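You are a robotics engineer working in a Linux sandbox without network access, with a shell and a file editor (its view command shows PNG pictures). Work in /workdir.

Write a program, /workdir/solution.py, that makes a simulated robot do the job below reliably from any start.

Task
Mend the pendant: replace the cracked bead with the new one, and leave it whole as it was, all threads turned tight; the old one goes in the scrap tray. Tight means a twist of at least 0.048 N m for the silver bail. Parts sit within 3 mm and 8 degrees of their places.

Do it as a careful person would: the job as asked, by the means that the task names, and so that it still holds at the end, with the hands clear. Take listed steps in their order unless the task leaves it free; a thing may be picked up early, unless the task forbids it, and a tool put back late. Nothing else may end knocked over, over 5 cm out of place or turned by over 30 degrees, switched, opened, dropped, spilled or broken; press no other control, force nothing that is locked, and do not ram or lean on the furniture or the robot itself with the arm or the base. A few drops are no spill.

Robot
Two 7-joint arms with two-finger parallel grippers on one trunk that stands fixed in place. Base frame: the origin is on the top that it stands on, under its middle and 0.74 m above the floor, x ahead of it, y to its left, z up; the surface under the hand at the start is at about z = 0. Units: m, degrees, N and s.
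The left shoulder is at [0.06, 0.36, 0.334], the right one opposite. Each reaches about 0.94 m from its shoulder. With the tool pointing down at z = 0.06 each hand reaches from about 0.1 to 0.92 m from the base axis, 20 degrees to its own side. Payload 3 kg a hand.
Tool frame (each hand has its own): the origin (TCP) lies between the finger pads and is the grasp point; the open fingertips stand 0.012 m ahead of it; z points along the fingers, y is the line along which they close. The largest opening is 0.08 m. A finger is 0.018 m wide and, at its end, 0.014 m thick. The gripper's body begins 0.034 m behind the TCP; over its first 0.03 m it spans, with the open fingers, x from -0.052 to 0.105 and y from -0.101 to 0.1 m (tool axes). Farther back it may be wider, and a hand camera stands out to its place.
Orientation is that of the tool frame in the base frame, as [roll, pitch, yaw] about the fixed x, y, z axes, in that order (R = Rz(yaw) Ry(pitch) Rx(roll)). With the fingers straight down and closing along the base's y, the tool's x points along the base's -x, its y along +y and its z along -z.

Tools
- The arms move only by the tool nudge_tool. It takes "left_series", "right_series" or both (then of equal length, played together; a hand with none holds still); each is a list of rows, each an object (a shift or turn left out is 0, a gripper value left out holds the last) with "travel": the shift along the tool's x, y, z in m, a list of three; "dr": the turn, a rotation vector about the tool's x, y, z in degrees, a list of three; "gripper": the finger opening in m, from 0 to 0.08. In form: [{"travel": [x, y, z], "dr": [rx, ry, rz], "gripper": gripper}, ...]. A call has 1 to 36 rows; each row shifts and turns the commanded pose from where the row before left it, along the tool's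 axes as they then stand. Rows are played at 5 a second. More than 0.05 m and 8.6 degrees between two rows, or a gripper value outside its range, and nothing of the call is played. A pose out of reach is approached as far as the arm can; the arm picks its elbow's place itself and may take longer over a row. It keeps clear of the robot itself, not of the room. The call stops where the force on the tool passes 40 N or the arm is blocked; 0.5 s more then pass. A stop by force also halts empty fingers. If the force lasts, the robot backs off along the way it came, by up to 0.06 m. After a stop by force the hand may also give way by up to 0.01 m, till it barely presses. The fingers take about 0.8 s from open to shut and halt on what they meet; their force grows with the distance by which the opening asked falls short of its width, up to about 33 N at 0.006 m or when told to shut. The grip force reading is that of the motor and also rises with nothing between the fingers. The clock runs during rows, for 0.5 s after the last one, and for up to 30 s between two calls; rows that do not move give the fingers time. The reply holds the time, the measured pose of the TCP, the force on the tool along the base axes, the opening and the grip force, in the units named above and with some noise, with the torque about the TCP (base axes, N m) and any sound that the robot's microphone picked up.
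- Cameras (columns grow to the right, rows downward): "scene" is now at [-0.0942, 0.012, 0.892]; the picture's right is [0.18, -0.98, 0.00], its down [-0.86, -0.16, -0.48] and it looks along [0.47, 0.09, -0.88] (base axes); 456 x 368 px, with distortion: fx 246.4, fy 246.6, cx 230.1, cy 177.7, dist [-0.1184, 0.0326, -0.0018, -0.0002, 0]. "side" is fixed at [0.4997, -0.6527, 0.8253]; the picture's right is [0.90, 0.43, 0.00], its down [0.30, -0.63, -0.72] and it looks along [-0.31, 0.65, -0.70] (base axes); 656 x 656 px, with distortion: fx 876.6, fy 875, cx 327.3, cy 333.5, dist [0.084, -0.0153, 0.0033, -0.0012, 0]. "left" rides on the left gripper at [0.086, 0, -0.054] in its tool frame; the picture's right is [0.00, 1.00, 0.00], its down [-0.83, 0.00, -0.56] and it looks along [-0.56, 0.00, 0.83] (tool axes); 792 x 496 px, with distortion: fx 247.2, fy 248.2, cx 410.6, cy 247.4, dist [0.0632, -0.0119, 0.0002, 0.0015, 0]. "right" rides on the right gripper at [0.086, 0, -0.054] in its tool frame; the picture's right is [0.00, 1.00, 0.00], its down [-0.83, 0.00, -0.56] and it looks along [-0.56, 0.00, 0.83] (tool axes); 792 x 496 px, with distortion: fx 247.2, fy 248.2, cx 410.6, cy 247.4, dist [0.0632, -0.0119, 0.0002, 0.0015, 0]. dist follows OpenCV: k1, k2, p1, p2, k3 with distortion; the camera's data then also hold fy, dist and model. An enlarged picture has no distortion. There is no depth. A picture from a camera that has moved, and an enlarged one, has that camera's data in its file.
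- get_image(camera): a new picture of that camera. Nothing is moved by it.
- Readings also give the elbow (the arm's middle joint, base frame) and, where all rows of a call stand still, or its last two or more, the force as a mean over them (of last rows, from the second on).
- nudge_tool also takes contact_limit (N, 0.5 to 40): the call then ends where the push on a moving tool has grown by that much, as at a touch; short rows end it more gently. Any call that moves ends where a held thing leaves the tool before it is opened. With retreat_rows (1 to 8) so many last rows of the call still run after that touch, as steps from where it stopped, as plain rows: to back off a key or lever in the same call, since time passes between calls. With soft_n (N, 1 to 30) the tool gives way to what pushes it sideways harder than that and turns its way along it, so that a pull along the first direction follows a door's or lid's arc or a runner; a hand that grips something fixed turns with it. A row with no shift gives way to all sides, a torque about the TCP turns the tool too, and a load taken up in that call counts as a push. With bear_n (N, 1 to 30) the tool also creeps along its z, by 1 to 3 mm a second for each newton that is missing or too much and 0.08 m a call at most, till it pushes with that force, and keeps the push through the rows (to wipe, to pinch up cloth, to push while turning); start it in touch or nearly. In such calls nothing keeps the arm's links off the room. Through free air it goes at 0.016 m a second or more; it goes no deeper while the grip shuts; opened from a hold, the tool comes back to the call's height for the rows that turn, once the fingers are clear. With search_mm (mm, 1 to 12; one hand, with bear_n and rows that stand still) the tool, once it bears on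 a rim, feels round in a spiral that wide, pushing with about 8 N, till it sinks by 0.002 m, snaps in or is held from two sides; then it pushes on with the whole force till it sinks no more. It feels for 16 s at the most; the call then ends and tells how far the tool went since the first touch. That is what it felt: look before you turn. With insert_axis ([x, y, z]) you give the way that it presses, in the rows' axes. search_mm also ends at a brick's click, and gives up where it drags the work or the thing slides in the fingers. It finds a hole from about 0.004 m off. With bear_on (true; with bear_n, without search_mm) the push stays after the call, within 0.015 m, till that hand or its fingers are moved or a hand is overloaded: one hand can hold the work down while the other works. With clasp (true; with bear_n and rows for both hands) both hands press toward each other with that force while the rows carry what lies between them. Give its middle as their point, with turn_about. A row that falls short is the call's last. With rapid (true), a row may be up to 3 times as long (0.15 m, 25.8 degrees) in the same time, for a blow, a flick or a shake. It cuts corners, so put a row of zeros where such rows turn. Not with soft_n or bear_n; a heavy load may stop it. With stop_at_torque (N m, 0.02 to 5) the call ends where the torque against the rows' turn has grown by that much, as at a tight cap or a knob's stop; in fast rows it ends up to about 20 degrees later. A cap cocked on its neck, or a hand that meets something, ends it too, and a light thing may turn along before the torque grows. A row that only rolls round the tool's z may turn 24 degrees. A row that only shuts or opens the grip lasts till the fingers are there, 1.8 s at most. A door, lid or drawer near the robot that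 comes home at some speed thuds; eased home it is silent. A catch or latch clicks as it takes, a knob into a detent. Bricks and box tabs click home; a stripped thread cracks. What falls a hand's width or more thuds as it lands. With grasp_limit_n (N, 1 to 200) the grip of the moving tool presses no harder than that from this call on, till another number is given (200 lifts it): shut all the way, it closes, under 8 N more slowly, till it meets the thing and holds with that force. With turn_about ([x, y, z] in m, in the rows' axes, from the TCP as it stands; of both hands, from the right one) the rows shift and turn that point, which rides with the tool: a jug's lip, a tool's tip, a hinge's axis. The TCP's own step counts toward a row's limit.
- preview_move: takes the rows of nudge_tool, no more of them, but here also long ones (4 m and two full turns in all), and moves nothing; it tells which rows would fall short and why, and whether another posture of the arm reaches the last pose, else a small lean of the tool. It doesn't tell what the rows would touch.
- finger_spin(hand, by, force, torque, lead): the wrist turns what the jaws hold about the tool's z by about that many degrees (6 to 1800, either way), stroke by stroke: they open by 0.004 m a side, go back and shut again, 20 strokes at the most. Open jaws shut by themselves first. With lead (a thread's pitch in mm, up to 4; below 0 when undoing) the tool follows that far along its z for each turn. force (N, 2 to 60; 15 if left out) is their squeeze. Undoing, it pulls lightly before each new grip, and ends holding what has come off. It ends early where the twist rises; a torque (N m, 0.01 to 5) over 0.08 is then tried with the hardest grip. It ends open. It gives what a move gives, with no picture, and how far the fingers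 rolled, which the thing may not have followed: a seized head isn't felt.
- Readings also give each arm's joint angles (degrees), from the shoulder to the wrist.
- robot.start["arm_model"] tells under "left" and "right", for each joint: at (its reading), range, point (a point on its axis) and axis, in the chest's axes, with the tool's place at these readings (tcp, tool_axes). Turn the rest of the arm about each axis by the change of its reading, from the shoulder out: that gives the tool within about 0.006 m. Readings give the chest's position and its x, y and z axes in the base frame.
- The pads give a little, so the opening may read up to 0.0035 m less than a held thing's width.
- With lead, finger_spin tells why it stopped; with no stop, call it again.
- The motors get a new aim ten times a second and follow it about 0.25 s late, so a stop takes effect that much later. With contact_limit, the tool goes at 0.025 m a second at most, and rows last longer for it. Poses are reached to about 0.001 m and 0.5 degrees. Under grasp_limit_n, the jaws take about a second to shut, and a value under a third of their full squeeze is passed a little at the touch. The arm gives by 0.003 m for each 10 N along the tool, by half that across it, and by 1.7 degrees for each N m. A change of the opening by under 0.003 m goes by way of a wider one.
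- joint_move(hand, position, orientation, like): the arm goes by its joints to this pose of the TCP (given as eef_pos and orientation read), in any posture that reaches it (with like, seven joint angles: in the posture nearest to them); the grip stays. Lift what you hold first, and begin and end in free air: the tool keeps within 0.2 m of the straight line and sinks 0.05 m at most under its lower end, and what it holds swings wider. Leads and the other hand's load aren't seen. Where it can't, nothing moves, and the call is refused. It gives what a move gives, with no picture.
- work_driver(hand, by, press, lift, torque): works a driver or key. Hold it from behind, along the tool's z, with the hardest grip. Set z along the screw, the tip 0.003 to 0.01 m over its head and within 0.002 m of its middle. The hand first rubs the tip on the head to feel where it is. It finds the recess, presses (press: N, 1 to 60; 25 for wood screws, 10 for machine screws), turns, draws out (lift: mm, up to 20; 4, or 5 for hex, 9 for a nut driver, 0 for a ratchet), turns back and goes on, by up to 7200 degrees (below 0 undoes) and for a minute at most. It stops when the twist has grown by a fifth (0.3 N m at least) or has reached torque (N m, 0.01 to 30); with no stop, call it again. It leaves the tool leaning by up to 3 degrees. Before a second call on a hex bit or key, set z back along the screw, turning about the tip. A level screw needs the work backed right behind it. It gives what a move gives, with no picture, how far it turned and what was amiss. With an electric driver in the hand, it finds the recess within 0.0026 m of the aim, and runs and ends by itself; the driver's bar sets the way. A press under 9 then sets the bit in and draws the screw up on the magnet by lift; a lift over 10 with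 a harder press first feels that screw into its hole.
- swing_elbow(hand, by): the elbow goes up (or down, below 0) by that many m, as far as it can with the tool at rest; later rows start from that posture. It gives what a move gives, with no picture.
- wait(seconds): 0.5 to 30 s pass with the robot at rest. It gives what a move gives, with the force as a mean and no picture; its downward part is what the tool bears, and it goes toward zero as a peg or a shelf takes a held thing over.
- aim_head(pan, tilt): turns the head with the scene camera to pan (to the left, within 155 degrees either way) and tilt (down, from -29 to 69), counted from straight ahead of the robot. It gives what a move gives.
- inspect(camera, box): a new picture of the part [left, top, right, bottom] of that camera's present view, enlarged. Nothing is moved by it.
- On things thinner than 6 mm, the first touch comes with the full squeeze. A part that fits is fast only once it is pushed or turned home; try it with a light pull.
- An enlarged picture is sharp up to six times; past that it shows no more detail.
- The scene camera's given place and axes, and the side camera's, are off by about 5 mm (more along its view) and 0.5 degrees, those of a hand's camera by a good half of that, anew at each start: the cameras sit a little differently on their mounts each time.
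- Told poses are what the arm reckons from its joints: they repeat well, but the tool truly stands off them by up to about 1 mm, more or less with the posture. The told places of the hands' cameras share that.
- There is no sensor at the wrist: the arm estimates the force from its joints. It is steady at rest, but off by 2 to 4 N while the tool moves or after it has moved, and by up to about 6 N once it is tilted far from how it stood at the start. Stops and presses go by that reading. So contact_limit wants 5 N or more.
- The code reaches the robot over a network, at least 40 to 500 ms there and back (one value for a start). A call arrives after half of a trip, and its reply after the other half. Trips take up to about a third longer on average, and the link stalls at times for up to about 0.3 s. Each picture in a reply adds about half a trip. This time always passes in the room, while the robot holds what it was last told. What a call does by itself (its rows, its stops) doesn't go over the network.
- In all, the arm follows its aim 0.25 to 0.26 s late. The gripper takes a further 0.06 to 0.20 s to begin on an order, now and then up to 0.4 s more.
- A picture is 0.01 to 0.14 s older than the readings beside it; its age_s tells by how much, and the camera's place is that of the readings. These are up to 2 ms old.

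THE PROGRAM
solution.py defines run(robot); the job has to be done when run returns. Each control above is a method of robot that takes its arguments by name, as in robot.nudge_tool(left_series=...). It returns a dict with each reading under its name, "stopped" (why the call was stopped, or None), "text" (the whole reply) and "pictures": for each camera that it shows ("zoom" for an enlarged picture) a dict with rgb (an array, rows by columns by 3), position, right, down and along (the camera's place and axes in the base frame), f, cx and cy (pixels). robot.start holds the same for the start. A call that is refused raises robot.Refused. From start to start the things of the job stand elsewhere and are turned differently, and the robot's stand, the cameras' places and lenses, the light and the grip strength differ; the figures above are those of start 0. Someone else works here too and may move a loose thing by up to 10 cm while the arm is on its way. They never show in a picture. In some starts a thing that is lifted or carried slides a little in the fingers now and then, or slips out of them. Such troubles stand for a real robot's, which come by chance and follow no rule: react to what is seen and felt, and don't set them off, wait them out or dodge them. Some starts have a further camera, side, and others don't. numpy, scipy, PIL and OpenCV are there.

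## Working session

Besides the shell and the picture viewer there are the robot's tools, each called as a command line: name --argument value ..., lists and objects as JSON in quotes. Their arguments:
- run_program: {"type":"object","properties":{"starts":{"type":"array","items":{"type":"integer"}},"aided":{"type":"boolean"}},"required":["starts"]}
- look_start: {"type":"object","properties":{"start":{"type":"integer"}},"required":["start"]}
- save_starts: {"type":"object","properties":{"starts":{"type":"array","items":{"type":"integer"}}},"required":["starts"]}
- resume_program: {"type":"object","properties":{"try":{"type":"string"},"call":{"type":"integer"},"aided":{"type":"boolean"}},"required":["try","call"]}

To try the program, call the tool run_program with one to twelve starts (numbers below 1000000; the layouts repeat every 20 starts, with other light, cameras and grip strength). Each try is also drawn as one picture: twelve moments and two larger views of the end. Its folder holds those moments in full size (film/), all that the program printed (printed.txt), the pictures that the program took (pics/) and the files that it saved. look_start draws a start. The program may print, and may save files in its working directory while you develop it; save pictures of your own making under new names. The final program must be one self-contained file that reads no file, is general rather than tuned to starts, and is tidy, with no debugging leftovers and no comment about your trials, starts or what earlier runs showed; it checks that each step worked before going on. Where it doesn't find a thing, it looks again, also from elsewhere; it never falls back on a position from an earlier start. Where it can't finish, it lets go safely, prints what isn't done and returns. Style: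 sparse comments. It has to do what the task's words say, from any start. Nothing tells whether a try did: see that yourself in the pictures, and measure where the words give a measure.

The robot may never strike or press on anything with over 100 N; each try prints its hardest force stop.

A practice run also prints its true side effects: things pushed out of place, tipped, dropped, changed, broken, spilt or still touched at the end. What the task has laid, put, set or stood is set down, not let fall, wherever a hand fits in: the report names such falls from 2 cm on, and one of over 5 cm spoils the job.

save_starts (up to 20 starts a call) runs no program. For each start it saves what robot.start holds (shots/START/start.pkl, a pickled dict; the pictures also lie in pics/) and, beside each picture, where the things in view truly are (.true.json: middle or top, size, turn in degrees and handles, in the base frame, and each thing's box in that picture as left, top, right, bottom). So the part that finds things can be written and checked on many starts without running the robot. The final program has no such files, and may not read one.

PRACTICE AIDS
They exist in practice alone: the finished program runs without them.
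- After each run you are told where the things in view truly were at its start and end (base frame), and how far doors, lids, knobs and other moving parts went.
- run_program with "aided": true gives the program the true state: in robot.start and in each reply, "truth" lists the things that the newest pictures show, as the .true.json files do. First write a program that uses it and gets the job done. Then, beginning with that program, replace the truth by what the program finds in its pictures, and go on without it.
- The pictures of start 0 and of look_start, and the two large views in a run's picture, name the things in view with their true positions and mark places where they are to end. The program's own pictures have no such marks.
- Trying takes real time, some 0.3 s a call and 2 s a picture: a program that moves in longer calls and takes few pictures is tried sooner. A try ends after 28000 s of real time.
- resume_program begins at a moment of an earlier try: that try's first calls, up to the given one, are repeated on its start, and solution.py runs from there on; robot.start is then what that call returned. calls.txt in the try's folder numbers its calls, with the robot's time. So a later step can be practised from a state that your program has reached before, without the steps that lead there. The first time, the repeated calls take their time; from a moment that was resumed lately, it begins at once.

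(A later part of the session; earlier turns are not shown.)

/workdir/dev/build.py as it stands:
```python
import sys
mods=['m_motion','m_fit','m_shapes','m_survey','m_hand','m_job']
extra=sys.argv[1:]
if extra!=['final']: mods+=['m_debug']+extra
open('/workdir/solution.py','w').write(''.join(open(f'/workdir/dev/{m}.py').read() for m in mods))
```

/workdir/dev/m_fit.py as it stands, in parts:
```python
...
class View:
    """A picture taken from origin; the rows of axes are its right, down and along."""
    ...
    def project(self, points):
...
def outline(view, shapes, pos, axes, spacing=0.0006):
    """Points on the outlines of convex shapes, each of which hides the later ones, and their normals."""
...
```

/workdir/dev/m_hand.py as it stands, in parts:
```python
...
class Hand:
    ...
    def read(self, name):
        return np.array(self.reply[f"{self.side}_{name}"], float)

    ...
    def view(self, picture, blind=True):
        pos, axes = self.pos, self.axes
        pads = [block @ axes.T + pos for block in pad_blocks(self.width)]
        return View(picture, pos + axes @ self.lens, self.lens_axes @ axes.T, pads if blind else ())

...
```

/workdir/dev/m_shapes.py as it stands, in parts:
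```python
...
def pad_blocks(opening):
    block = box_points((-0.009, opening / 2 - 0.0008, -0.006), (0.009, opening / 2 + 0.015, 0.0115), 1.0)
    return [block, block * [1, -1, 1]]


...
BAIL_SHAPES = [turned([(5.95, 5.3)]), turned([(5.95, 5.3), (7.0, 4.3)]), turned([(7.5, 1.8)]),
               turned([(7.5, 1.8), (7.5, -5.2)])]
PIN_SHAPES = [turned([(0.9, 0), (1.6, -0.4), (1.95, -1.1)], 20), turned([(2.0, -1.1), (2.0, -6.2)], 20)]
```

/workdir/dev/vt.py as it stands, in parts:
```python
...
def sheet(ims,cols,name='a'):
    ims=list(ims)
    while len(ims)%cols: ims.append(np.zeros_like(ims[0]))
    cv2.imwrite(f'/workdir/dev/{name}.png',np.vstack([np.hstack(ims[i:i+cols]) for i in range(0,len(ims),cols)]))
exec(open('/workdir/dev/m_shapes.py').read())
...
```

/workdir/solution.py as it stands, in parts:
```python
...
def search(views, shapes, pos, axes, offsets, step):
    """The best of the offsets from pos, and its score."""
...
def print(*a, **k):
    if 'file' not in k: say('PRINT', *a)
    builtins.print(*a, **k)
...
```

```bash
cd /workdir; cp solution.py dev/sol_020.py
cat > dev/odd.py <<'E'
import sys,re,glob
# prints the unusual lines of logs
for f in sorted(glob.glob(f'/workdir/runs/{sys.argv[1]}*/log.txt'),key=lambda f:int(re.search(r'start(\d+)',f)[1])):
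    print('==',f.split('/')[-2]); steps=[]
    for l in open(f):
        l=l.rstrip(); m=re.search(r'score (\d\.\d+)',l); mv=re.search(r'moved \[([-\d.]+), ([-\d.]+)',l)
        odd=any(k in l for k in('False','None [','PRINT','LOW','preview','swing','left the tool','blocked','END')) or l.endswith('None') and 'finger_spin' not in l and ' pin ' not in l
        if m and float(m[1])<.54: odd=True
        if mv and max(abs(float(mv[1])),abs(float(mv[2])))>(1.0 if 'sits_well' in l or ' pin ' in l else 3.5): odd=True
        r=re.search(r"'room', ([\d.]+)",l)
        if r and float(r[1])<.45: odd=True
        s=re.search(r'lower short ([-\d.]+)',l)
        if s and float(s[1])>2 and 'tray' not in steps[-1]: odd=True
        if 'STEP' in l:
            k=l[12:]
            if k in steps and 'bail pin' not in k or 'lost' in k: odd=True
            steps.append(k)
        if 'mended' in l: odd=False
        if odd: print(re.sub(r' +',' ',l)[:int(sys.argv[2]) if len(sys.argv)>2 else 230])
E
python dev/odd.py 020
```

```text
== 020_start1
 158.6 swing_elbow {'hand': 'right', 'by': 0.3} [0.21, 0.0797, 0.1897] [-1.2, 0.8, -0.3] w 0.0137 rolled None | None
 285.1 swing_elbow {'hand': 'right', 'by': 0.3} [0.2252, 0.2221, 0.1898] [-0.8, 0.4, 1.3] w 0.0209 rolled None | None
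 291.1 LOW ELBOW right [0.0519, -0.0699, 0.4849] [0.2269, 0.2209, 0.0283]
 292.5 LOW ELBOW right [0.0521, -0.0708, 0.485] [0.2269, 0.2209, 0.0283]
 607.9 END; cpu 8 wall 952
== 020_start3
 265.9 nudge_tool {} [0.2132, -0.0209, 0.1682] [-0.4, -0.8, -0.1] w 0.0 rolled None | stopped in row 9 (left hand): the held thing left the tool; the commanded pose is now the
 265.9 PRINT cracked bead: the left hand stopped in row 9 (left hand): the held thing left the tool; the commanded pose is now the measured one
 270.9 STEP cracked bead lost -> tray
 274.1 STEP cracked bead pin -> tray
 622.8 END; cpu 8 wall 1013
== 020_start4
 285.1 measure cracked bead True fit [ 0.3091 -0.1480 0.0190] score 0.54 moved [7.6, -2.0, 0.0] n=57 up [0.94, -0.34, -0.0] [[-0.11, -0.36, 0.33], 2.0] true [0.31, -0.149, 0.017] tilt 9 yaw -92.0
 285.1 choose left None
 285.1 choose right None
 285.1 choose left None
 285.1 choose right None
 285.1 PRINT new bead: there is no room to take the new bead
 294.3 STEP new bead loose -> pin
 294.3 choose left None
 294.3 choose right None
 294.3 choose left None
 294.3 choose right None
 294.3 PRINT new bead: there is no room to take the new bead
 298.3 STEP new bead loose -> pin
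 298.3 choose left None
 298.3 choose right None
 298.3 choose left None
 298.3 choose right None
 298.3 PRINT new bead: there is no room to take the new bead
 302.2 STEP new bead loose -> pin
 302.2 choose left None
 302.2 choose right None
 302.2 choose left None
 302.2 choose right None
 302.2 PRINT new bead: there is no room to take the new bead
 306.2 STEP new bead loose -> pin
 306.2 choose left None
 306.2 choose right None
 306.2 choose left None
 306.2 choose right None
 306.2 PRINT new bead: there is no room to take the new bead
 310.2 STEP new bead loose -> pin
 310.2 choose left None
 310.2 choose right None
 310.2 choose left None
 310.2 choose right None
 310.2 PRINT new bead: there is no room to take the new bead
 314.1 STEP new bead loose -> pin
 314.1 choose left None
 314.1 choose right None
 314.1 choose left None
 314.1 choose right None
 314.1 PRINT new bead: there is no room to take the new bead
 314.1 PRINT Not done: the new bead could not be brought to its place. The bail is loose. The pink bead is loose. The black bead is loose. The amber bead is loose. The cracked bead is tray. The new bead is loose.
 321.2 END; cpu 10 wall 515
== 020_start6
 147.7 swing_elbow {'hand': 'right', 'by': 0.3} [0.21, 0.0786, 0.19] [0.4, 0.6, -0.8] w 0.0138 rolled None | None
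 268.5 swing_elbow {'hand': 'right', 'by': 0.3} [0.2258, 0.223, 0.1903] [-1.0, 0.7, 1.2] w 0.0208 rolled None | None
 274.2 LOW ELBOW right [0.0511, -0.0708, 0.4861] [0.2273, 0.2196, 0.0286]
 275.8 LOW ELBOW right [0.0511, -0.0708, 0.4861] [0.2274, 0.2196, 0.0286]
 276.9 choose right (array([ 0.1757, -0.1315, 0.0170]), 88, 15, 'room', 0.37)
 304.4 STEP new bead loose -> pin
 320.1 STEP new bead held -> pin
 591.1 END; cpu 8 wall 957
== 020_start7
 10.0 measure new bead True fit [ 0.1281 -0.0824 0.0160] score 0.79 moved [4.0, 0.8, 0.0] n=1 up [-0.0, -0.0, 1.0] [[-0.85, -0.28, 0.25], 1.8] true [0.127, -0.083, 0.016] tilt 0 yaw 21.0
 275.6 measure cracked bead False fit [ 0.3098 -0.1314 0.0150] score 0.38 moved [8.1, -1.6, 0.0] n=57 up [-0.48, -0.88, -0.0] [] true [0.313, -0.13, 0.016] tilt 10 yaw -98.0
 275.6 STEP cracked bead lost -> tray
 282.4 on_seat False fit [ 0.2106 -0.0179 0.0909] score 0.14 moved [0.8, 1.2, -0.0] n=1 up [-0.0, 0.0, 1.0] [] true [0.313, -0.13, 0.016] tilt 10 yaw -98.0
 405.2 pin -145 fit [ 0.2118 -0.0183 0.1399] score 0.57 moved [2.0, 1.2, -0.0] n=1 up [-0.0, 0.0, 1.0] [0.21, -0.02, 0.074]
 407.8 lower short 2.1 [ 0.2132 -0.0181 0.1514] [-0.5, 0.0, 4.7]
 553.2 END; cpu 10 wall 907
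== 020_start8
 154.1 swing_elbow {'hand': 'right', 'by': 0.3} [0.2103, 0.079, 0.1896] [0.5, 0.2, -1.8] w 0.0136 rolled None | None
 291.1 LOW ELBOW right [0.038, -0.071, 0.486] [0.2284, 0.2194, 0.0404]
 293.0 LOW ELBOW right [0.039, -0.0671, 0.477] [0.2281, 0.2202, 0.0278]
 294.7 LOW ELBOW right [0.039, -0.0671, 0.477] [0.2281, 0.2202, 0.0277]
 300.7 swing_elbow {'hand': 'right', 'by': 0.3} [0.2283, 0.22, 0.1904] [-0.4, -0.6, -1.2] w 0.0266 rolled None | None
 405.4 sits_well True fit [0.2085 0.0785 0.1582] score 0.67 moved [-1.6, -0.5, -0.0] n=1 up [-0.0, -0.0, 1.0] [ 0.0008 -0.0000 0.0090] true [0.21, 0.079, 0.157] tilt 0 yaw -92.0 tcp [0.2101 0.0789 0.1672]
 408.7 lower short 11.8 [0.2109 0.0807 0.1483] [0.6, -0.4, -1.3]
 438.7 lower short 2.8 [0.2089 0.0815 0.1524] [0.2, -3.2, -1.8]
 620.0 END; cpu 7 wall 1022
== 020_start9
 11.7 measure new bead True fit [ 0.3181 -0.1912 0.0080] score 0.74 moved [0.8, 6.8, -0.0] n=1 up [0.0, -0.0, 1.0] [[-0.94, -0.27, 0.22], 2.3] true [0.319, -0.193, 0.008] tilt 180 yaw -164.0
 363.4 pin 15 fit [ 0.2100 -0.0190 0.1401] score 0.67 moved [1.1, 0.3, 0.0] n=1 up [0.0, 0.0, 1.0] [0.21, -0.02, 0.074]
 363.4 sits_well True fit [ 0.2102 -0.0193 0.1600] score 0.84 moved [1.1, 0.3, 0.0] n=1 up [0.0, 0.0, 1.0] [-0.0007 0.0000 0.0083] true [0.209, -0.021, 0.16] tilt 0 yaw -92.0 tcp [ 0.2090 -0.0197 0.1683]
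 440.9 swing_elbow {'hand': 'right', 'by': 0.3} [0.2652, -0.0905, 0.19] [-2.5, 1.1, 0.7] w 0.0279 rolled None | None
 627.9 END; cpu 7 wall 1013
== 020_start10
 151.7 swing_elbow {'hand': 'right', 'by': 0.3} [0.2104, 0.0803, 0.1895] [0.6, 1.1, -0.2] w 0.0137 rolled None | None
 294.1 swing_elbow {'hand': 'right', 'by': 0.3} [0.2274, 0.221, 0.1898] [0.4, 1.4, -0.2] w 0.0205 rolled None | None
 300.7 LOW ELBOW right [0.0491, -0.07, 0.484] [0.227, 0.2209, 0.0283]
 302.2 LOW ELBOW right [0.0491, -0.07, 0.484] [0.227, 0.2209, 0.0283]
 335.9 STEP new bead loose -> pin
 346.2 measure new bead False fit [0.2612 0.0181 0.0190] score 0.07 moved [-4.9, 4.8, -0.0] n=19 up [-0.93, 0.37, 0.0] [] true [0.202, 0.002, 0.016] tilt 0 yaw -48.0
 353.6 measure new bead True fit [0.2003 0.0022 0.0160] score 0.80 moved [-3.8, 0.7, 0.0] n=1 up [0.0, -0.0, 1.0] [[-0.84, -0.28, 0.43], 1.7] true [0.202, 0.002, 0.016] tilt 0 yaw -48.0
 353.6 STEP new bead loose -> pin
 368.6 STEP new bead held -> pin
 411.7 sits_well False fit [0.2068 0.0798 0.1601] score 0.62 moved [-3.4, -0.7, -0.0] n=1 up [0.0, 0.0, 1.0] [ 0.0001 -0.0000 0.0077] true [0.211, 0.08, 0.158] tilt 0 yaw -93.0 tcp [0.2102 0.0805 0.1678]
 425.3 lower short 2.6 [ 0.1449 -0.0150 0.0243] [1.6, 0.4, 1.8]
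 428.4 STEP amber bead loose -> pin
 442.3 STEP amber bead held -> pin
 541.7 sits_well True fit [0.2104 0.0790 0.1600] score 0.54 moved [0.8, -1.3, -0.0] n=1 up [0.0, -0.0, 1.0] [0.0005 0.0001 0.0077] true [0.209, 0.081, 0.164] tilt 0 yaw -91.0 tcp [0.2098 0.0801 0.1677]
 544.8 lower short 2.5 [0.2097 0.0800 0.1517] [0.0, 1.9, -5.6]
 546.0 lower short 2.5 [0.2093 0.0806 0.1517] [0.7, -1.8, 1.2]
 550.9 sits_well True fit [0.2100 0.0782 0.1593] score 0.54 moved [0.8, -1.2, -0.0] n=1 up [0.0, -0.0, 1.0] [0.0013 0.0001 0.0077] true [0.209, 0.08, 0.164] tilt 0 yaw -91.0 tcp [0.2090 0.0799 0.1670]
 554.1 lower short 4.0 [0.2083 0.0827 0.1532] [1.3, 0.3, -0.4]
 737.3 END; cpu 10 wall 1101
== 020_start11
 8.9 measure new bead True fit [ 0.3034 -0.1091 0.0080] score 0.72 moved [1.6, 5.3, -0.0] n=1 up [0.0, 0.0, 1.0] [[-0.81, -0.29, 0.48], 1.6] true [0.304, -0.11, 0.008] tilt 0 yaw 65.0
 259.6 PRINT cracked bead: the cracked bead has left the fingers
 264.4 STEP cracked bead lost -> tray
 267.6 STEP cracked bead pin -> tray
 282.1 STEP cracked bead held -> tray
 397.8 sits_well True fit [ 0.2115 -0.0204 0.1585] score 0.80 moved [1.1, 0.3, 0.0] n=1 up [0.0, 0.0, 1.0] [-0.0002 0.0000 0.0092] true [0.21, -0.021, 0.159] tilt 1 yaw -92.0 tcp [ 0.2108 -0.0207 0.1677]
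 500.7 swing_elbow {'hand': 'right', 'by': 0.3} [0.2103, -0.0193, 0.1903] [0.7, -0.2, 0.3] w 0.0234 rolled None | None
 633.0 swing_elbow {'hand': 'right', 'by': 0.3} [0.4501, -0.3398, 0.4106] [0.9, 0.9, -0.4] w 0.0299 rolled None | None
 633.0 END; cpu 8 wall 1043
== 020_start13
 425.9 measure bail False fit [0.1935 0.0475 0.0155] score 0.07 moved [4.8, 1.9, -0.0] n=19 up [0.5, 0.87, 0.0] [] true [0.116, 0.027, 0.019] tilt 0 yaw -62.0
 431.7 STEP bail loose -> tight
 431.7 choose left (array([0.1156, 0.0252, 0.0231]), -176, -15, 'room', 0.37)
 464.6 STEP bail loose -> tight
 480.8 STEP bail held -> tight
 647.2 END; cpu 9 wall 1007
== 020_start15
 154.6 swing_elbow {'hand': 'right', 'by': 0.3} [0.2658, 0.18, 0.1908] [-0.2, -0.8, 0.2] w 0.0136 rolled None | None
 205.5 preview right hand would fall short: row 9 (row 9: the arm would meet the robot's body; short by 0.032 m and 0.0 degrees; another posture of the arm reaches the last pose)
 325.3 measure amber bead False fit [0.1127 0.0918 0.0170] score 0.14 moved [-3.3, 0.3, -0.0] n=19 up [-1.0, -0.01, 0.0] [] true [0.154, 0.022, 0.015] tilt 0 yaw 98.0
 334.4 measure amber bead True fit [0.1564 0.0222 0.0145] score 0.84 moved [0.7, 4.0, -0.0] n=1 up [-0.0, -0.0, 1.0] [[0.66, -1.12, 0.26], 1.1] true [0.154, 0.022, 0.015] tilt 0 yaw 98.0
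 334.4 STEP amber bead loose -> pin
 618.1 END; cpu 8 wall 1010
== 020_start16
 10.3 measure new bead True fit [ 0.1231 -0.0396 0.0160] score 0.79 moved [3.6, 1.2, -0.0] n=1 up [0.0, 0.0, 1.0] [[-0.98, -0.28, 0.11], 2.5] true [0.123, -0.039, 0.016] tilt 0 yaw -178.0
 295.0 choose right (array([ 0.1231, -0.0396, 0.0250]), 164, 0, 'room', 0.25)
 305.4 measure new bead False fit [ 0.1232 -0.0393 0.0160] score 0.77 moved [0.1, 0.3, 0.0] n=1 up [-0.0, 0.0, 1.0] [[-1.1, -0.31, -0.17], 3.4] true [0.123, -0.039, 0.016] tilt 0 yaw -178.0
 314.0 STEP new bead loose -> pin
 314.0 choose right (array([ 0.1218, -0.0381, 0.0250]), 164, 0, 'room', 0.14)
 324.1 measure new bead False fit [ 0.1227 -0.0393 0.0160] score 0.77 moved [1.0, -1.2, 0.0] n=1 up [-0.0, 0.0, 1.0] [[-1.06, -0.33, -0.14], 3.1] true [0.123, -0.039, 0.016] tilt 0 yaw -178.0
 335.2 swing_elbow {'hand': 'right', 'by': 0.3} [0.2105, -0.0007, 0.3202] [-0.3, -1.7, 0.4] w 0.0348 rolled None | None
 335.2 STEP new bead loose -> pin
 335.2 choose right (array([ 0.1226, -0.0386, 0.0250]), 164, 0, 'room', 0.21)
 395.9 lower short 38.7 [ 0.2104 -0.0197 0.1511] [-1.2, -0.2, -2.0]
 397.6 lower short 33.8 [ 0.2102 -0.0195 0.1462] [-0.1, -0.3, -1.0]
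 456.8 lower short 9.5 [ 0.2094 -0.0194 0.1463] [1.2, 0.0, -1.1]
 653.2 END; cpu 9 wall 1016
```

```bash
cd /workdir/runs; s(){ echo "== $1"; awk -v a=$2 -v b=$3 '$1>=a && $1<=b' 020_start$1/log.txt | sed 's/  */ /g; s/stopped in row/row/; s/the force on the tool changed by as much as was asked.*/LIMIT/' | cut -c1-215; }; s 8 400 620; s 10 536 737; s 16 385 460; s 7 395 553
```

```text
== 8
 405.4 pin 15 fit [0.2103 0.0797 0.1395] score 0.70 moved [0.1, -0.2, 0.0] n=1 up [0.0, 0.0, 1.0] [0.21, 0.08, 0.074]
 405.4 sits_well True fit [0.2085 0.0785 0.1582] score 0.67 moved [-1.6, -0.5, -0.0] n=1 up [-0.0, -0.0, 1.0] [ 0.0008 -0.0000 0.0090] true [0.21, 0.079, 0.157] tilt 0 yaw -92.0 tcp [0.2101 0.0789 0.1672]
 408.7 nudge_tool {'contact_limit': 7} [0.2109, 0.0807, 0.1483] [0.6, -0.4, -1.3] w 0.0129 rolled None | row 5 (right hand): LIMIT
 408.7 lower short 11.8 [0.2109 0.0807 0.1483] [0.6, -0.4, -1.3]
 410.5 lower short 0.5 [0.2110 0.0802 0.1370] [0.1, 1.2, -1.7]
 413.7 on_seat True fit [0.2097 0.0796 0.1275] score 0.61 moved [-0.5, -0.1, -0.0] n=1 up [0.0, 0.0, 1.0] [[0.5, -0.2, 0.27], 0.6] true [0.209, 0.08, 0.128] tilt 0 yaw -93.0
 413.7 STEP bail loose -> tight
 413.7 choose right (array([ 0.1894, -0.0455, 0.0220]), 23, 0, 'room', 1.0)
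 420.7 measure bail True fit [ 0.1892 -0.0455 0.0140] score 0.72 moved [-0.2, -0.1, 0.0] n=1 up [-0.0, 0.0, 1.0] [[0.15, -0.27, 0.17], 1.9] true [0.19, -0.045, 0.019] tilt 0 yaw 166.0
 424.5 lower short 0.2 [ 0.1895 -0.0454 0.0222] [0.4, -0.4, -1.5]
 426.6 grasp bail w 0.014 [0.0004 0.0000 0.0081]
 428.0 STEP bail held -> tight
 435.6 pin 125 fit [0.2095 0.0807 0.1395] score 0.56 moved [-0.7, 1.0, 0.0] n=1 up [-0.0, 0.0, 1.0] [0.21, 0.08, 0.074]
 435.6 sits_well True fit [0.2100 0.0794 0.1599] score 0.57 moved [-0.1, 0.3, -0.0] n=1 up [-0.0, 0.0, 1.0] [ 0.0003 -0.0000 0.0081] true [0.21, 0.079, 0.165] tilt 0 yaw -91.0 tcp [0.2099 0.0795 0.1680]
 438.7 nudge_tool {'contact_limit': 7} [0.2089, 0.0815, 0.1524] [0.2, -3.2, -1.8] w 0.014 rolled None | row 3 (right hand): LIMIT
 438.7 lower short 2.8 [0.2089 0.0815 0.1524] [0.2, -3.2, -1.8]
 439.8 lower short 1.1 [0.2091 0.0814 0.1507] [1.5, -1.0, 1.0]
 488.5 finger_spin {'hand': 'right', 'force': 15, 'by': 720, 'lead': 0.8, 'torque': 0.06} [0.2098, 0.0807, 0.1483] [0.3, -0.9, -2.3] w 0.0231 rolled 720.0 | None
 488.5 STEP bail pin -> tight
 496.8 sight fit [0.2098 0.0804 0.1412] score 0.70 moved [0.3, -0.3, -0.3] n=1 up [-0.0, -0.0, 1.0] [0.21, 0.08, 0.074] true [0.21, 0.08, 0.147] tilt 0 yaw -91.0
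 496.8 bail 0.14116940824240196 [[0.2, -0.33, 0.38], 1.3]
 500.7 lower short 0.2 [0.2107 0.0803 0.1494] [1.7, 1.0, -0.3]
 574.5 finger_spin {'hand': 'right', 'force': 15, 'by': 1800, 'lead': 0.8, 'torque': 0.06} [0.2095, 0.0803, 0.1473] [-0.9, 1.5, -1.6] w 0.0234 rolled 712.0 | the twist at the wrist rose to the torque asked for
 602.4 finger_spin {'hand': 'right', 'force': 15, 'by': 30, 'torque': 0.06} [0.2098, 0.0803, 0.1465] [-1.2, -0.9, -2.2] w 0.0241 rolled 2.0 | the twist at the wrist rose to the torque asked for
 610.8 sight fit [0.2097 0.0803 0.1400] score 0.72 moved [-0.1, -0.1, -1.4] n=1 up [-0.0, 0.0, 1.0] [0.21, 0.08, 0.074] true [0.21, 0.08, 0.145] tilt 0 yaw -119.0
 610.8 bail 0.1400379798205982 [[0.19, -0.33, 0.32], 1.4]
 610.8 PRINT The pendant is mended.
 620.0 END; cpu 7 wall 1022
== 10
 541.7 pin 125 fit [0.2094 0.0803 0.1395] score 0.64 moved [-0.4, 0.3, 0.0] n=1 up [0.0, 0.0, 1.0] [0.21, 0.08, 0.074]
 541.7 sits_well True fit [0.2104 0.0790 0.1600] score 0.54 moved [0.8, -1.3, -0.0] n=1 up [0.0, -0.0, 1.0] [0.0005 0.0001 0.0077] true [0.209, 0.081, 0.164] tilt 0 yaw -91.0 tcp [0.2098 0.0801 0.1677]
 544.8 nudge_tool {'contact_limit': 7} [0.2097, 0.08, 0.1517] [0.0, 1.9, -5.6] w 0.0138 rolled None | row 3 (right hand): LIMIT
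 544.8 lower short 2.5 [0.2097 0.0800 0.1517] [0.0, 1.9, -5.6]
 546.0 lower short 2.5 [0.2093 0.0806 0.1517] [0.7, -1.8, 1.2]
 550.9 pin 125 fit [0.2093 0.0801 0.1395] score 0.76 moved [-0.1, -0.2, 0.0] n=1 up [-0.0, 0.0, 1.0] [0.21, 0.08, 0.074]
 550.9 sits_well True fit [0.2100 0.0782 0.1593] score 0.54 moved [0.8, -1.2, -0.0] n=1 up [0.0, -0.0, 1.0] [0.0013 0.0001 0.0077] true [0.209, 0.08, 0.164] tilt 0 yaw -91.0 tcp [0.2090 0.0799 0.1670]
 554.1 nudge_tool {'contact_limit': 7} [0.2083, 0.0827, 0.1532] [1.3, 0.3, -0.4] w 0.0138 rolled None | row 3 (right hand): LIMIT
 554.1 lower short 4.0 [0.2083 0.0827 0.1532] [1.3, 0.3, -0.4]
 555.6 nudge_tool {'contact_limit': 7} [0.208, 0.0823, 0.1509] [0.9, 2.3, 0.2] w 0.0138 rolled None | row 3 (right hand): LIMIT
 555.6 lower short 1.7 [0.2080 0.0823 0.1509] [0.9, 2.3, 0.2]
 612.9 finger_spin {'hand': 'right', 'force': 15, 'by': 720, 'lead': 0.8, 'torque': 0.06} [0.2092, 0.0809, 0.1486] [0.7, 0.3, 0.3] w 0.043 rolled 720.0 | None
 612.9 STEP bail pin -> tight
 621.4 sight fit [0.2089 0.0814 0.1407] score 0.71 moved [-0.4, 1.3, -0.8] n=1 up [0.0, -0.0, 1.0] [0.209, 0.081, 0.074] true [0.209, 0.081, 0.147] tilt 0 yaw -90.0
 621.4 bail 0.14066964002317914 [[0.21, -0.37, 0.47], 1.0]
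 625.4 lower short 0.2 [0.2094 0.0813 0.1489] [-0.1, 1.0, 1.1]
 689.3 finger_spin {'hand': 'right', 'force': 15, 'by': 1800, 'lead': 0.8, 'torque': 0.06} [0.2093, 0.0813, 0.1463] [0.5, 2.8, 0.3] w 0.023 rolled 764.0 | the twist at the wrist rose to the torque asked for
 719.4 finger_spin {'hand': 'right', 'force': 15, 'by': 30, 'torque': 0.06} [0.2091, 0.0813, 0.1458] [1.5, 0.3, -0.3] w 0.0241 rolled 3.0 | the twist at the wrist rose to the torque asked for
 727.7 sight fit [0.2089 0.0812 0.1394] score 0.73 moved [-0.0, -0.3, -2.0] n=1 up [0.0, 0.0, 1.0] [0.209, 0.081, 0.074] true [0.209, 0.081, 0.145] tilt 0 yaw -150.0
 727.7 bail 0.13941019595514817 [[0.21, -0.36, 0.46], 1.0]
 727.7 PRINT The pendant is mended.
== 16
 386.6 STEP amber bead held -> pin
 392.4 pin 15 fit [ 0.2098 -0.0200 0.1396] score 0.65 moved [0.3, 0.3, -0.0] n=1 up [0.0, -0.0, 1.0] [0.21, -0.02, 0.074]
 392.4 sits_well True fit [ 0.2088 -0.0205 0.1606] score 0.85 moved [0.2, 0.1, -0.0] n=1 up [0.0, -0.0, 1.0] [0.0005 0.0000 0.0073] true [0.21, -0.02, 0.16] tilt 0 yaw -93.0 tcp [ 0.2092 -0.0205 0.1679]
 395.9 nudge_tool {'contact_limit': 7} [0.2104, -0.0197, 0.1511] [-1.2, -0.2, -2.0] w 0.0168 rolled None | row 3 (right hand): LIMIT
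 395.9 lower short 38.7 [ 0.2104 -0.0197 0.1511] [-1.2, -0.2, -2.0]
 397.6 nudge_tool {'contact_limit': 7} [0.2102, -0.0195, 0.1462] [-0.1, -0.3, -1.0] w 0.0168 rolled None | row 4 (right hand): LIMIT
 397.6 lower short 33.8 [ 0.2102 -0.0195 0.1462] [-0.1, -0.3, -1.0]
 400.7 on_seat True fit [ 0.2092 -0.0207 0.1051] score 0.66 moved [-0.6, -0.6, 0.0] n=1 up [-0.0, 0.0, 1.0] [[0.69, -1.09, -0.42], 0.9] true [0.209, -0.02, 0.105] tilt 0 yaw -91.0
 400.7 STEP black bead loose -> pin
 400.7 choose right (array([0.2648, 0.0454, 0.0220]), 18, 0, 'room', 0.76)
 407.0 measure black bead True fit [0.2646 0.0455 0.0135] score 0.78 moved [-0.2, 0.1, 0.0] n=1 up [-0.0, -0.0, 1.0] [[0.17, -0.28, -0.58], 0.5] true [0.265, 0.046, 0.014] tilt 0 yaw -87.0
 411.2 lower short -0.5 [0.2638 0.0449 0.0215] [-1.2, 0.3, -0.2]
 413.5 grasp black bead w 0.0148 [-0.0008 0.0000 0.0081]
 415.3 STEP black bead held -> pin
 420.6 pin 15 fit [ 0.2095 -0.0202 0.1396] score 0.60 moved [-0.3, -0.1, -0.0] n=1 up [0.0, -0.0, 1.0] [0.21, -0.02, 0.074]
 420.6 sits_well True fit [ 0.2105 -0.0195 0.1598] score 0.87 moved [-0.1, 0.0, -0.0] n=1 up [0.0, -0.0, 1.0] [-0.0008 0.0000 0.0081] true [0.211, -0.019, 0.16] tilt 0 yaw -90.0 tcp [ 0.2098 -0.0197 0.1679]
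 425.5 lower short 0.1 [ 0.2088 -0.0198 0.1253] [0.3, 0.7, -1.2]
 429.2 on_seat True fit [ 0.2096 -0.0195 0.1171] score 0.63 moved [0.1, 0.7, 0.0] n=1 up [-0.0, -0.0, 1.0] [[0.18, -0.3, -0.9], 1.4] true [0.21, -0.019, 0.117] tilt 0 yaw -90.0
 429.2 STEP pink bead loose -> pin
 429.2 choose right (array([ 0.2650, -0.0906, 0.0220]), 108, 0, 'room', 1.0)
 437.6 measure pink bead True fit [ 0.2649 -0.0907 0.0130] score 0.75 moved [-0.1, -0.2, -0.0] n=1 up [0.0, 0.0, 1.0] [[0.52, -0.24, 0.35], 0.3] true [0.265, -0.09, 0.013] tilt 0 yaw 2.0
 441.8 lower short 0.3 [ 0.2651 -0.0908 0.0223] [-0.9, -1.6, 0.9]
 444.1 grasp pink bead w 0.0128 [-0.0001 0.0000 0.0092]
 445.5 STEP pink bead held -> pin
 452.9 pin 15 fit [ 0.2094 -0.0202 0.1396] score 0.61 moved [-0.1, -0.0, -0.0] n=1 up [0.0, -0.0, 1.0] [0.21, -0.02, 0.074]
 452.9 sits_well True fit [ 0.2090 -0.0207 0.1583] score 0.85 moved [-0.4, -0.0, -0.0] n=1 up [0.0, -0.0, 1.0] [0.0000 0.0000 0.0092] true [0.21, -0.02, 0.158] tilt 0 yaw -91.0 tcp [ 0.2092 -0.0207 0.1675]
 456.8 nudge_tool {'contact_limit': 7} [0.2094, -0.0194, 0.1463] [1.2, 0.0, -1.1] w 0.0128 rolled None | row 5 (right hand): LIMIT
 456.8 lower short 9.5 [ 0.2094 -0.0194 0.1463] [1.2, 0.0, -1.1]
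 458.6 lower short -0.0 [ 0.2093 -0.0204 0.1368] [-1.9, -1.4, 0.2]
== 7
 395.6 lower short 0.2 [0.2643 0.0906 0.0222] [0.0, -0.9, 0.3]
 397.5 grasp bail w 0.0143 [-0.0007 0.0000 0.0074]
 399.1 STEP bail held -> tight
 405.2 pin -145 fit [ 0.2118 -0.0183 0.1399] score 0.57 moved [2.0, 1.2, -0.0] n=1 up [-0.0, 0.0, 1.0] [0.21, -0.02, 0.074]
 405.2 sits_well True fit [ 0.2094 -0.0200 0.1606] score 0.59 moved [0.1, -0.1, 0.0] n=1 up [0.0, 0.0, 1.0] [-0.0007 0.0001 0.0074] true [0.209, -0.02, 0.166] tilt 0 yaw -173.0 tcp [ 0.2099 -0.0194 0.1680]
 407.8 lower short 2.1 [ 0.2132 -0.0181 0.1514] [-0.5, 0.0, 4.7]
 409.1 nudge_tool {'contact_limit': 7} [0.2118, -0.0186, 0.1495] [-3.0, -3.2, 0.1] w 0.0139 rolled None | row 2 (left hand): LIMIT
 409.1 lower short 0.2 [ 0.2118 -0.0186 0.1495] [-3.0, -3.2, 0.1]
 457.4 finger_spin {'hand': 'left', 'force': 15, 'by': 720, 'lead': 0.8, 'torque': 0.06} [0.2109, -0.0183, 0.1467] [-0.7, -1.5, -1.1] w 0.0229 rolled 720.0 | None
 457.4 STEP bail pin -> tight
 465.4 sight fit [ 0.2112 -0.0181 0.1413] score 0.64 moved [-0.5, 0.2, -0.6] n=1 up [-0.0, 0.0, 1.0] [0.211, -0.018, 0.074] true [0.211, -0.018, 0.147] tilt 0 yaw 178.0
 465.4 bail 0.14125793330386963 [[0.2, -0.36, 0.45], 1.0]
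 469.0 lower short -0.7 [ 0.2109 -0.0180 0.1486] [-0.7, -0.6, -1.0]
 516.3 finger_spin {'hand': 'left', 'force': 15, 'by': 1800, 'lead': 0.8, 'torque': 0.06} [0.2108, -0.0183, 0.1473] [-0.3, -0.4, -0.9] w 0.0236 rolled 707.0 | the twist at the wrist rose to the torque asked for
 539.8 finger_spin {'hand': 'left', 'force': 15, 'by': 30, 'torque': 0.06} [0.211, -0.0181, 0.147] [-0.2, -0.2, -1.2] w 0.0241 rolled 12.0 | the twist at the wrist rose to the torque asked for
 545.9 sight fit [ 0.2112 -0.0181 0.1400] score 0.66 moved [-0.0, 0.0, -1.9] n=1 up [-0.0, -0.0, 1.0] [0.211, -0.018, 0.074] true [0.211, -0.018, 0.145] tilt 0 yaw 176.0
 545.9 bail 0.13995854870047283 [[0.18, -0.36, 0.48], 1.0]
 545.9 PRINT The pendant is mended.
```

```bash
cd /workdir/runs; cut -c1-330 015_start2/printed.txt | tail -32; sed -n '14,40p' 016_start2/printed.txt | cut -c1-330; for i in 1 3 6 7 8 9 10 11 13 15 16; do echo $i $(grep -E "finger_spin.*torque|sight fit|sits_well" 020_start$i/log.txt | tail -6 | sed -E 's/.*rolled ([-0-9.]+) .*/R\1/; s/.*yaw ([-0-9.]+).*/y\1/'); done
```

```text
[(-8.0, [0.21, -0.069, 0.145], 0), (-90.0, [0.21, -0.069, 0.074], 0)]
60 0.06 time: 522.5; eef_pos: [0.2094, -0.0695, 0.1494]; ft_torque: [0.13, 0.38, 0.08]; width: 0.0239; fingers rolled: 16.0; strokes: 2; stopped: the twist at the wrist rose to the torque asked for
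    [(-9.0, [0.21, -0.069, 0.145], 0), (-90.0, [0.21, -0.069, 0.074], 0)]
60 0.06 time: 535.3; eef_pos: [0.2094, -0.0696, 0.1492]; ft_torque: [-0.21, 0.24, 0.02]; width: 0.0229; fingers rolled: 2.0; strokes: 2; stopped: the twist at the wrist rose to the torque asked for
    [(-12.0, [0.21, -0.069, 0.145], 0), (-90.0, [0.21, -0.069, 0.074], 0)]
30 0.07 time: 547.8; eef_pos: [0.2094, -0.0695, 0.149]; ft_torque: [0.06, 0.14, -0.02]; width: 0.0229; fingers rolled: 2.0; strokes: 2; stopped: the twist at the wrist rose to the torque asked for
    [(-17.0, [0.21, -0.069, 0.145], 0), (-90.0, [0.21, -0.069, 0.074], 0)]
30 0.08 time: 560.4; eef_pos: [0.2094, -0.0688, 0.1485]; ft_torque: [0.11, 0.36, -0.03]; width: 0.0229; fingers rolled: 2.0; strokes: 2; stopped: the twist at the wrist rose to the torque asked for
    [(-17.0, [0.21, -0.069, 0.145], 0), (-90.0, [0.21, -0.069, 0.074], 0)]
30 0.08 time: 567.1; eef_pos: [0.2092, -0.069, 0.1485]; ft_torque: [-0.2, 0.27, 0.11]; width: 0.0229; fingers rolled: 30.0; strokes: 1
    [(-17.0, [0.21, -0.069, 0.145], 0), (-90.0, [0.21, -0.069, 0.074], 0)]
30 0.08 time: 588.7; eef_pos: [0.2095, -0.0692, 0.148]; ft_torque: [-0.11, 0.21, 0.04]; width: 0.0229; fingers rolled: 30.0; strokes: 2
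    [(-18.0, [0.21, -0.07, 0.145], 0), (-90.0, [0.21, -0.07, 0.074], 0)]
30 0.1 time: 602.4; eef_pos: [0.2093, -0.0693, 0.1482]; ft_torque: [-0.02, -0.18, -0.09]; width: 0.0229; fingers rolled: 30.0; strokes: 2
    [(-18.0, [0.21, -0.07, 0.145], 0), (-91.0, [0.21, -0.07, 0.074], 0)]
-10 0.03 time: 614.4; eef_pos: [0.2095, -0.0692, 0.148]; ft_torque: [0.0, 0.15, -0.05]; width: 0.0235; fingers rolled: 0.0; strokes: 2; stopped: the twist at the wrist rose to the torque asked for
    [(-15.0, [0.21, -0.07, 0.145], 0), (-91.0, [0.21, -0.07, 0.074], 0)]
-10 0.04 time: 628.0; eef_pos: [0.2094, -0.0693, 0.148]; ft_torque: [0.12, 0.02, -0.01]; width: 0.0235; fingers rolled: -10.0; strokes: 2
    [(-5.0, [0.21, -0.07, 0.145], 0), (-90.0, [0.21, -0.07, 0.074], 0)]
-10 0.05 time: 640.7; eef_pos: [0.2093, -0.0693, 0.148]; ft_torque: [-0.02, 0.35, 0.04]; width: 0.0235; fingers rolled: -10.0; strokes: 2
    [(9.0, [0.21, -0.07, 0.145], 0), (-90.0, [0.21, -0.07, 0.074], 0)]
-10 0.06 time: 646.6; eef_pos: [0.2093, -0.0693, 0.1481]; ft_torque: [-0.07, -0.03, -0.11]; width: 0.0229; fingers rolled: -10.0; strokes: 1
    [(19.0, [0.21, -0.07, 0.145], 0), (-90.0, [0.21, -0.07, 0.074], 0)]
-10 0.07 time: 652.4; eef_pos: [0.2093, -0.0693, 0.1481]; ft_torque: [0.08, 0.24, -0.01]; width: 0.0229; fingers rolled: -10.0; strokes: 1
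    [(29.0, [0.21, -0.07, 0.145], 0), (-90.0, [0.21, -0.07, 0.074], 0)]
-10 0.08 time: 658.3; eef_pos: [0.209, -0.0693, 0.1484]; ft_torque: [0.09, 0.24, 0.17]; width: 0.0229; fingers rolled: -10.0; strokes: 1
    [(40.0, [0.21, -0.07, 0.145], 0), (-90.0, [0.21, -0.07, 0.074], 0)]
1 y-90.0 R720.0 y-89.0 R687.0 R19.0 y-91.0
3 y178.0 R537.0 y-1.0 R187.0 R18.0 y176.0
6 y-91.0 R720.0 y-92.0 R713.0 R2.0 y-93.0
7 y-173.0 R720.0 y178.0 R707.0 R12.0 y176.0
8 y-91.0 R720.0 y-91.0 R712.0 R2.0 y-119.0
9 y29.0 R720.0 y29.0 R917.0 R2.0 y179.0
10 y-91.0 R720.0 y-90.0 R764.0 R3.0 y-150.0
11 y-153.0 R580.0 y-10.0 R842.0 R2.0 y-154.0
13 y-5.0 R720.0 y-4.0 R720.0 R1.0 y-9.0
15 y74.0 R720.0 y74.0 R692.0 R2.0 y75.0
16 y-153.0 R720.0 y-145.0 R717.0 R1.0 y-154.0
```

```bash
cd /workdir/dev; cat > sv.py <<'E'
import pickle,sys,numpy as np,cv2,time
np.set_printoptions(precision=4,suppress=True,linewidth=200)
for m in ('m_motion','m_fit','m_shapes','m_survey','m_hand','m_job'): exec(open(f'/workdir/dev/{m}.py').read())
def shots(run): return pickle.load(open(f'/workdir/runs/{run}/shots.pkl','rb'))
def mk(d):
    p=dict(rgb=cv2.imdecode(d['png'],1),f=d['focal'][0],fy=d['focal'][1],cx=d['centre'][0],cy=d['centre'][1],dist=d['dist'])
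    return View(p,d['origin'],d['axes'],[b@d['rot'].T+d['pos'] for b in pad_blocks(d['width'])])
def at(run,t,k=0): return [d for d in shots(run) if abs(d['t']-t)<.06][k]
def draw(view,items=(),k=.5,text='',gamma=.7):
    im=(255*(view.rgb[:,:,::-1]/255.)**gamma).astype('uint8'); im=cv2.resize(im,(int(792*k),int(496*k)),interpolation=cv2.INTER_AREA); k=im.shape[1]/view.rgb.shape[1]
    for shapes,pos,axes,colour in items:
        P,N=outline(view,shapes,pos,axes); px=(view.project(P@axes.T+pos)+.5)*k-.5
        for p in px: cv2.circle(im,(int(round(p[0]*8)),int(round(p[1]*8))),6,colour,-1,cv2.LINE_AA,3)
    im=im[::-1,::-1].copy(); cv2.putText(im,text,(3,14),0,.45,(0,255,255),1); return im
def sheet(ims,cols,name='a'):
    ims=list(ims)
    while len(ims)%cols: ims.append(np.zeros_like(ims[0]))
    cv2.imwrite(f'/workdir/dev/{name}.png',np.vstack([np.hstack(ims[i:i+cols]) for i in range(0,len(ims),cols)]))
G=(0,255,0); RED=(0,0,255); I3=np.eye(3)
E
python - <<'E'
from sv import *
ims=[]
d=at('020_start7',405.2); print(mk(d).rgb.shape); ims.append(draw(mk(d),[(PIN_SHAPES,np.array([.2118,-.0183,.1399]),I3,G)],.7,'7 pin'))
d=at('020_start7',275.6); ims.append(draw(mk(d),[],.7,'7 tray'))
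d=at('020_start4',285.1); ims.append(draw(mk(d),[],.7,'4 tray'))
d=at('020_start10',541.7); ims.append(draw(mk(d),[(BAIL_SHAPES,np.array([.2104,.079,.16]),I3,G)],.7,'10 bail'))
d=at('020_start16',305.4); ims.append(draw(mk(d),[],.7,'16 new'))
d=at('020_start8',610.8); ims.append(draw(mk(d),[],.7,'8 end'))
sheet(ims,3)
E
```

```text
(498, 792, 3)
```

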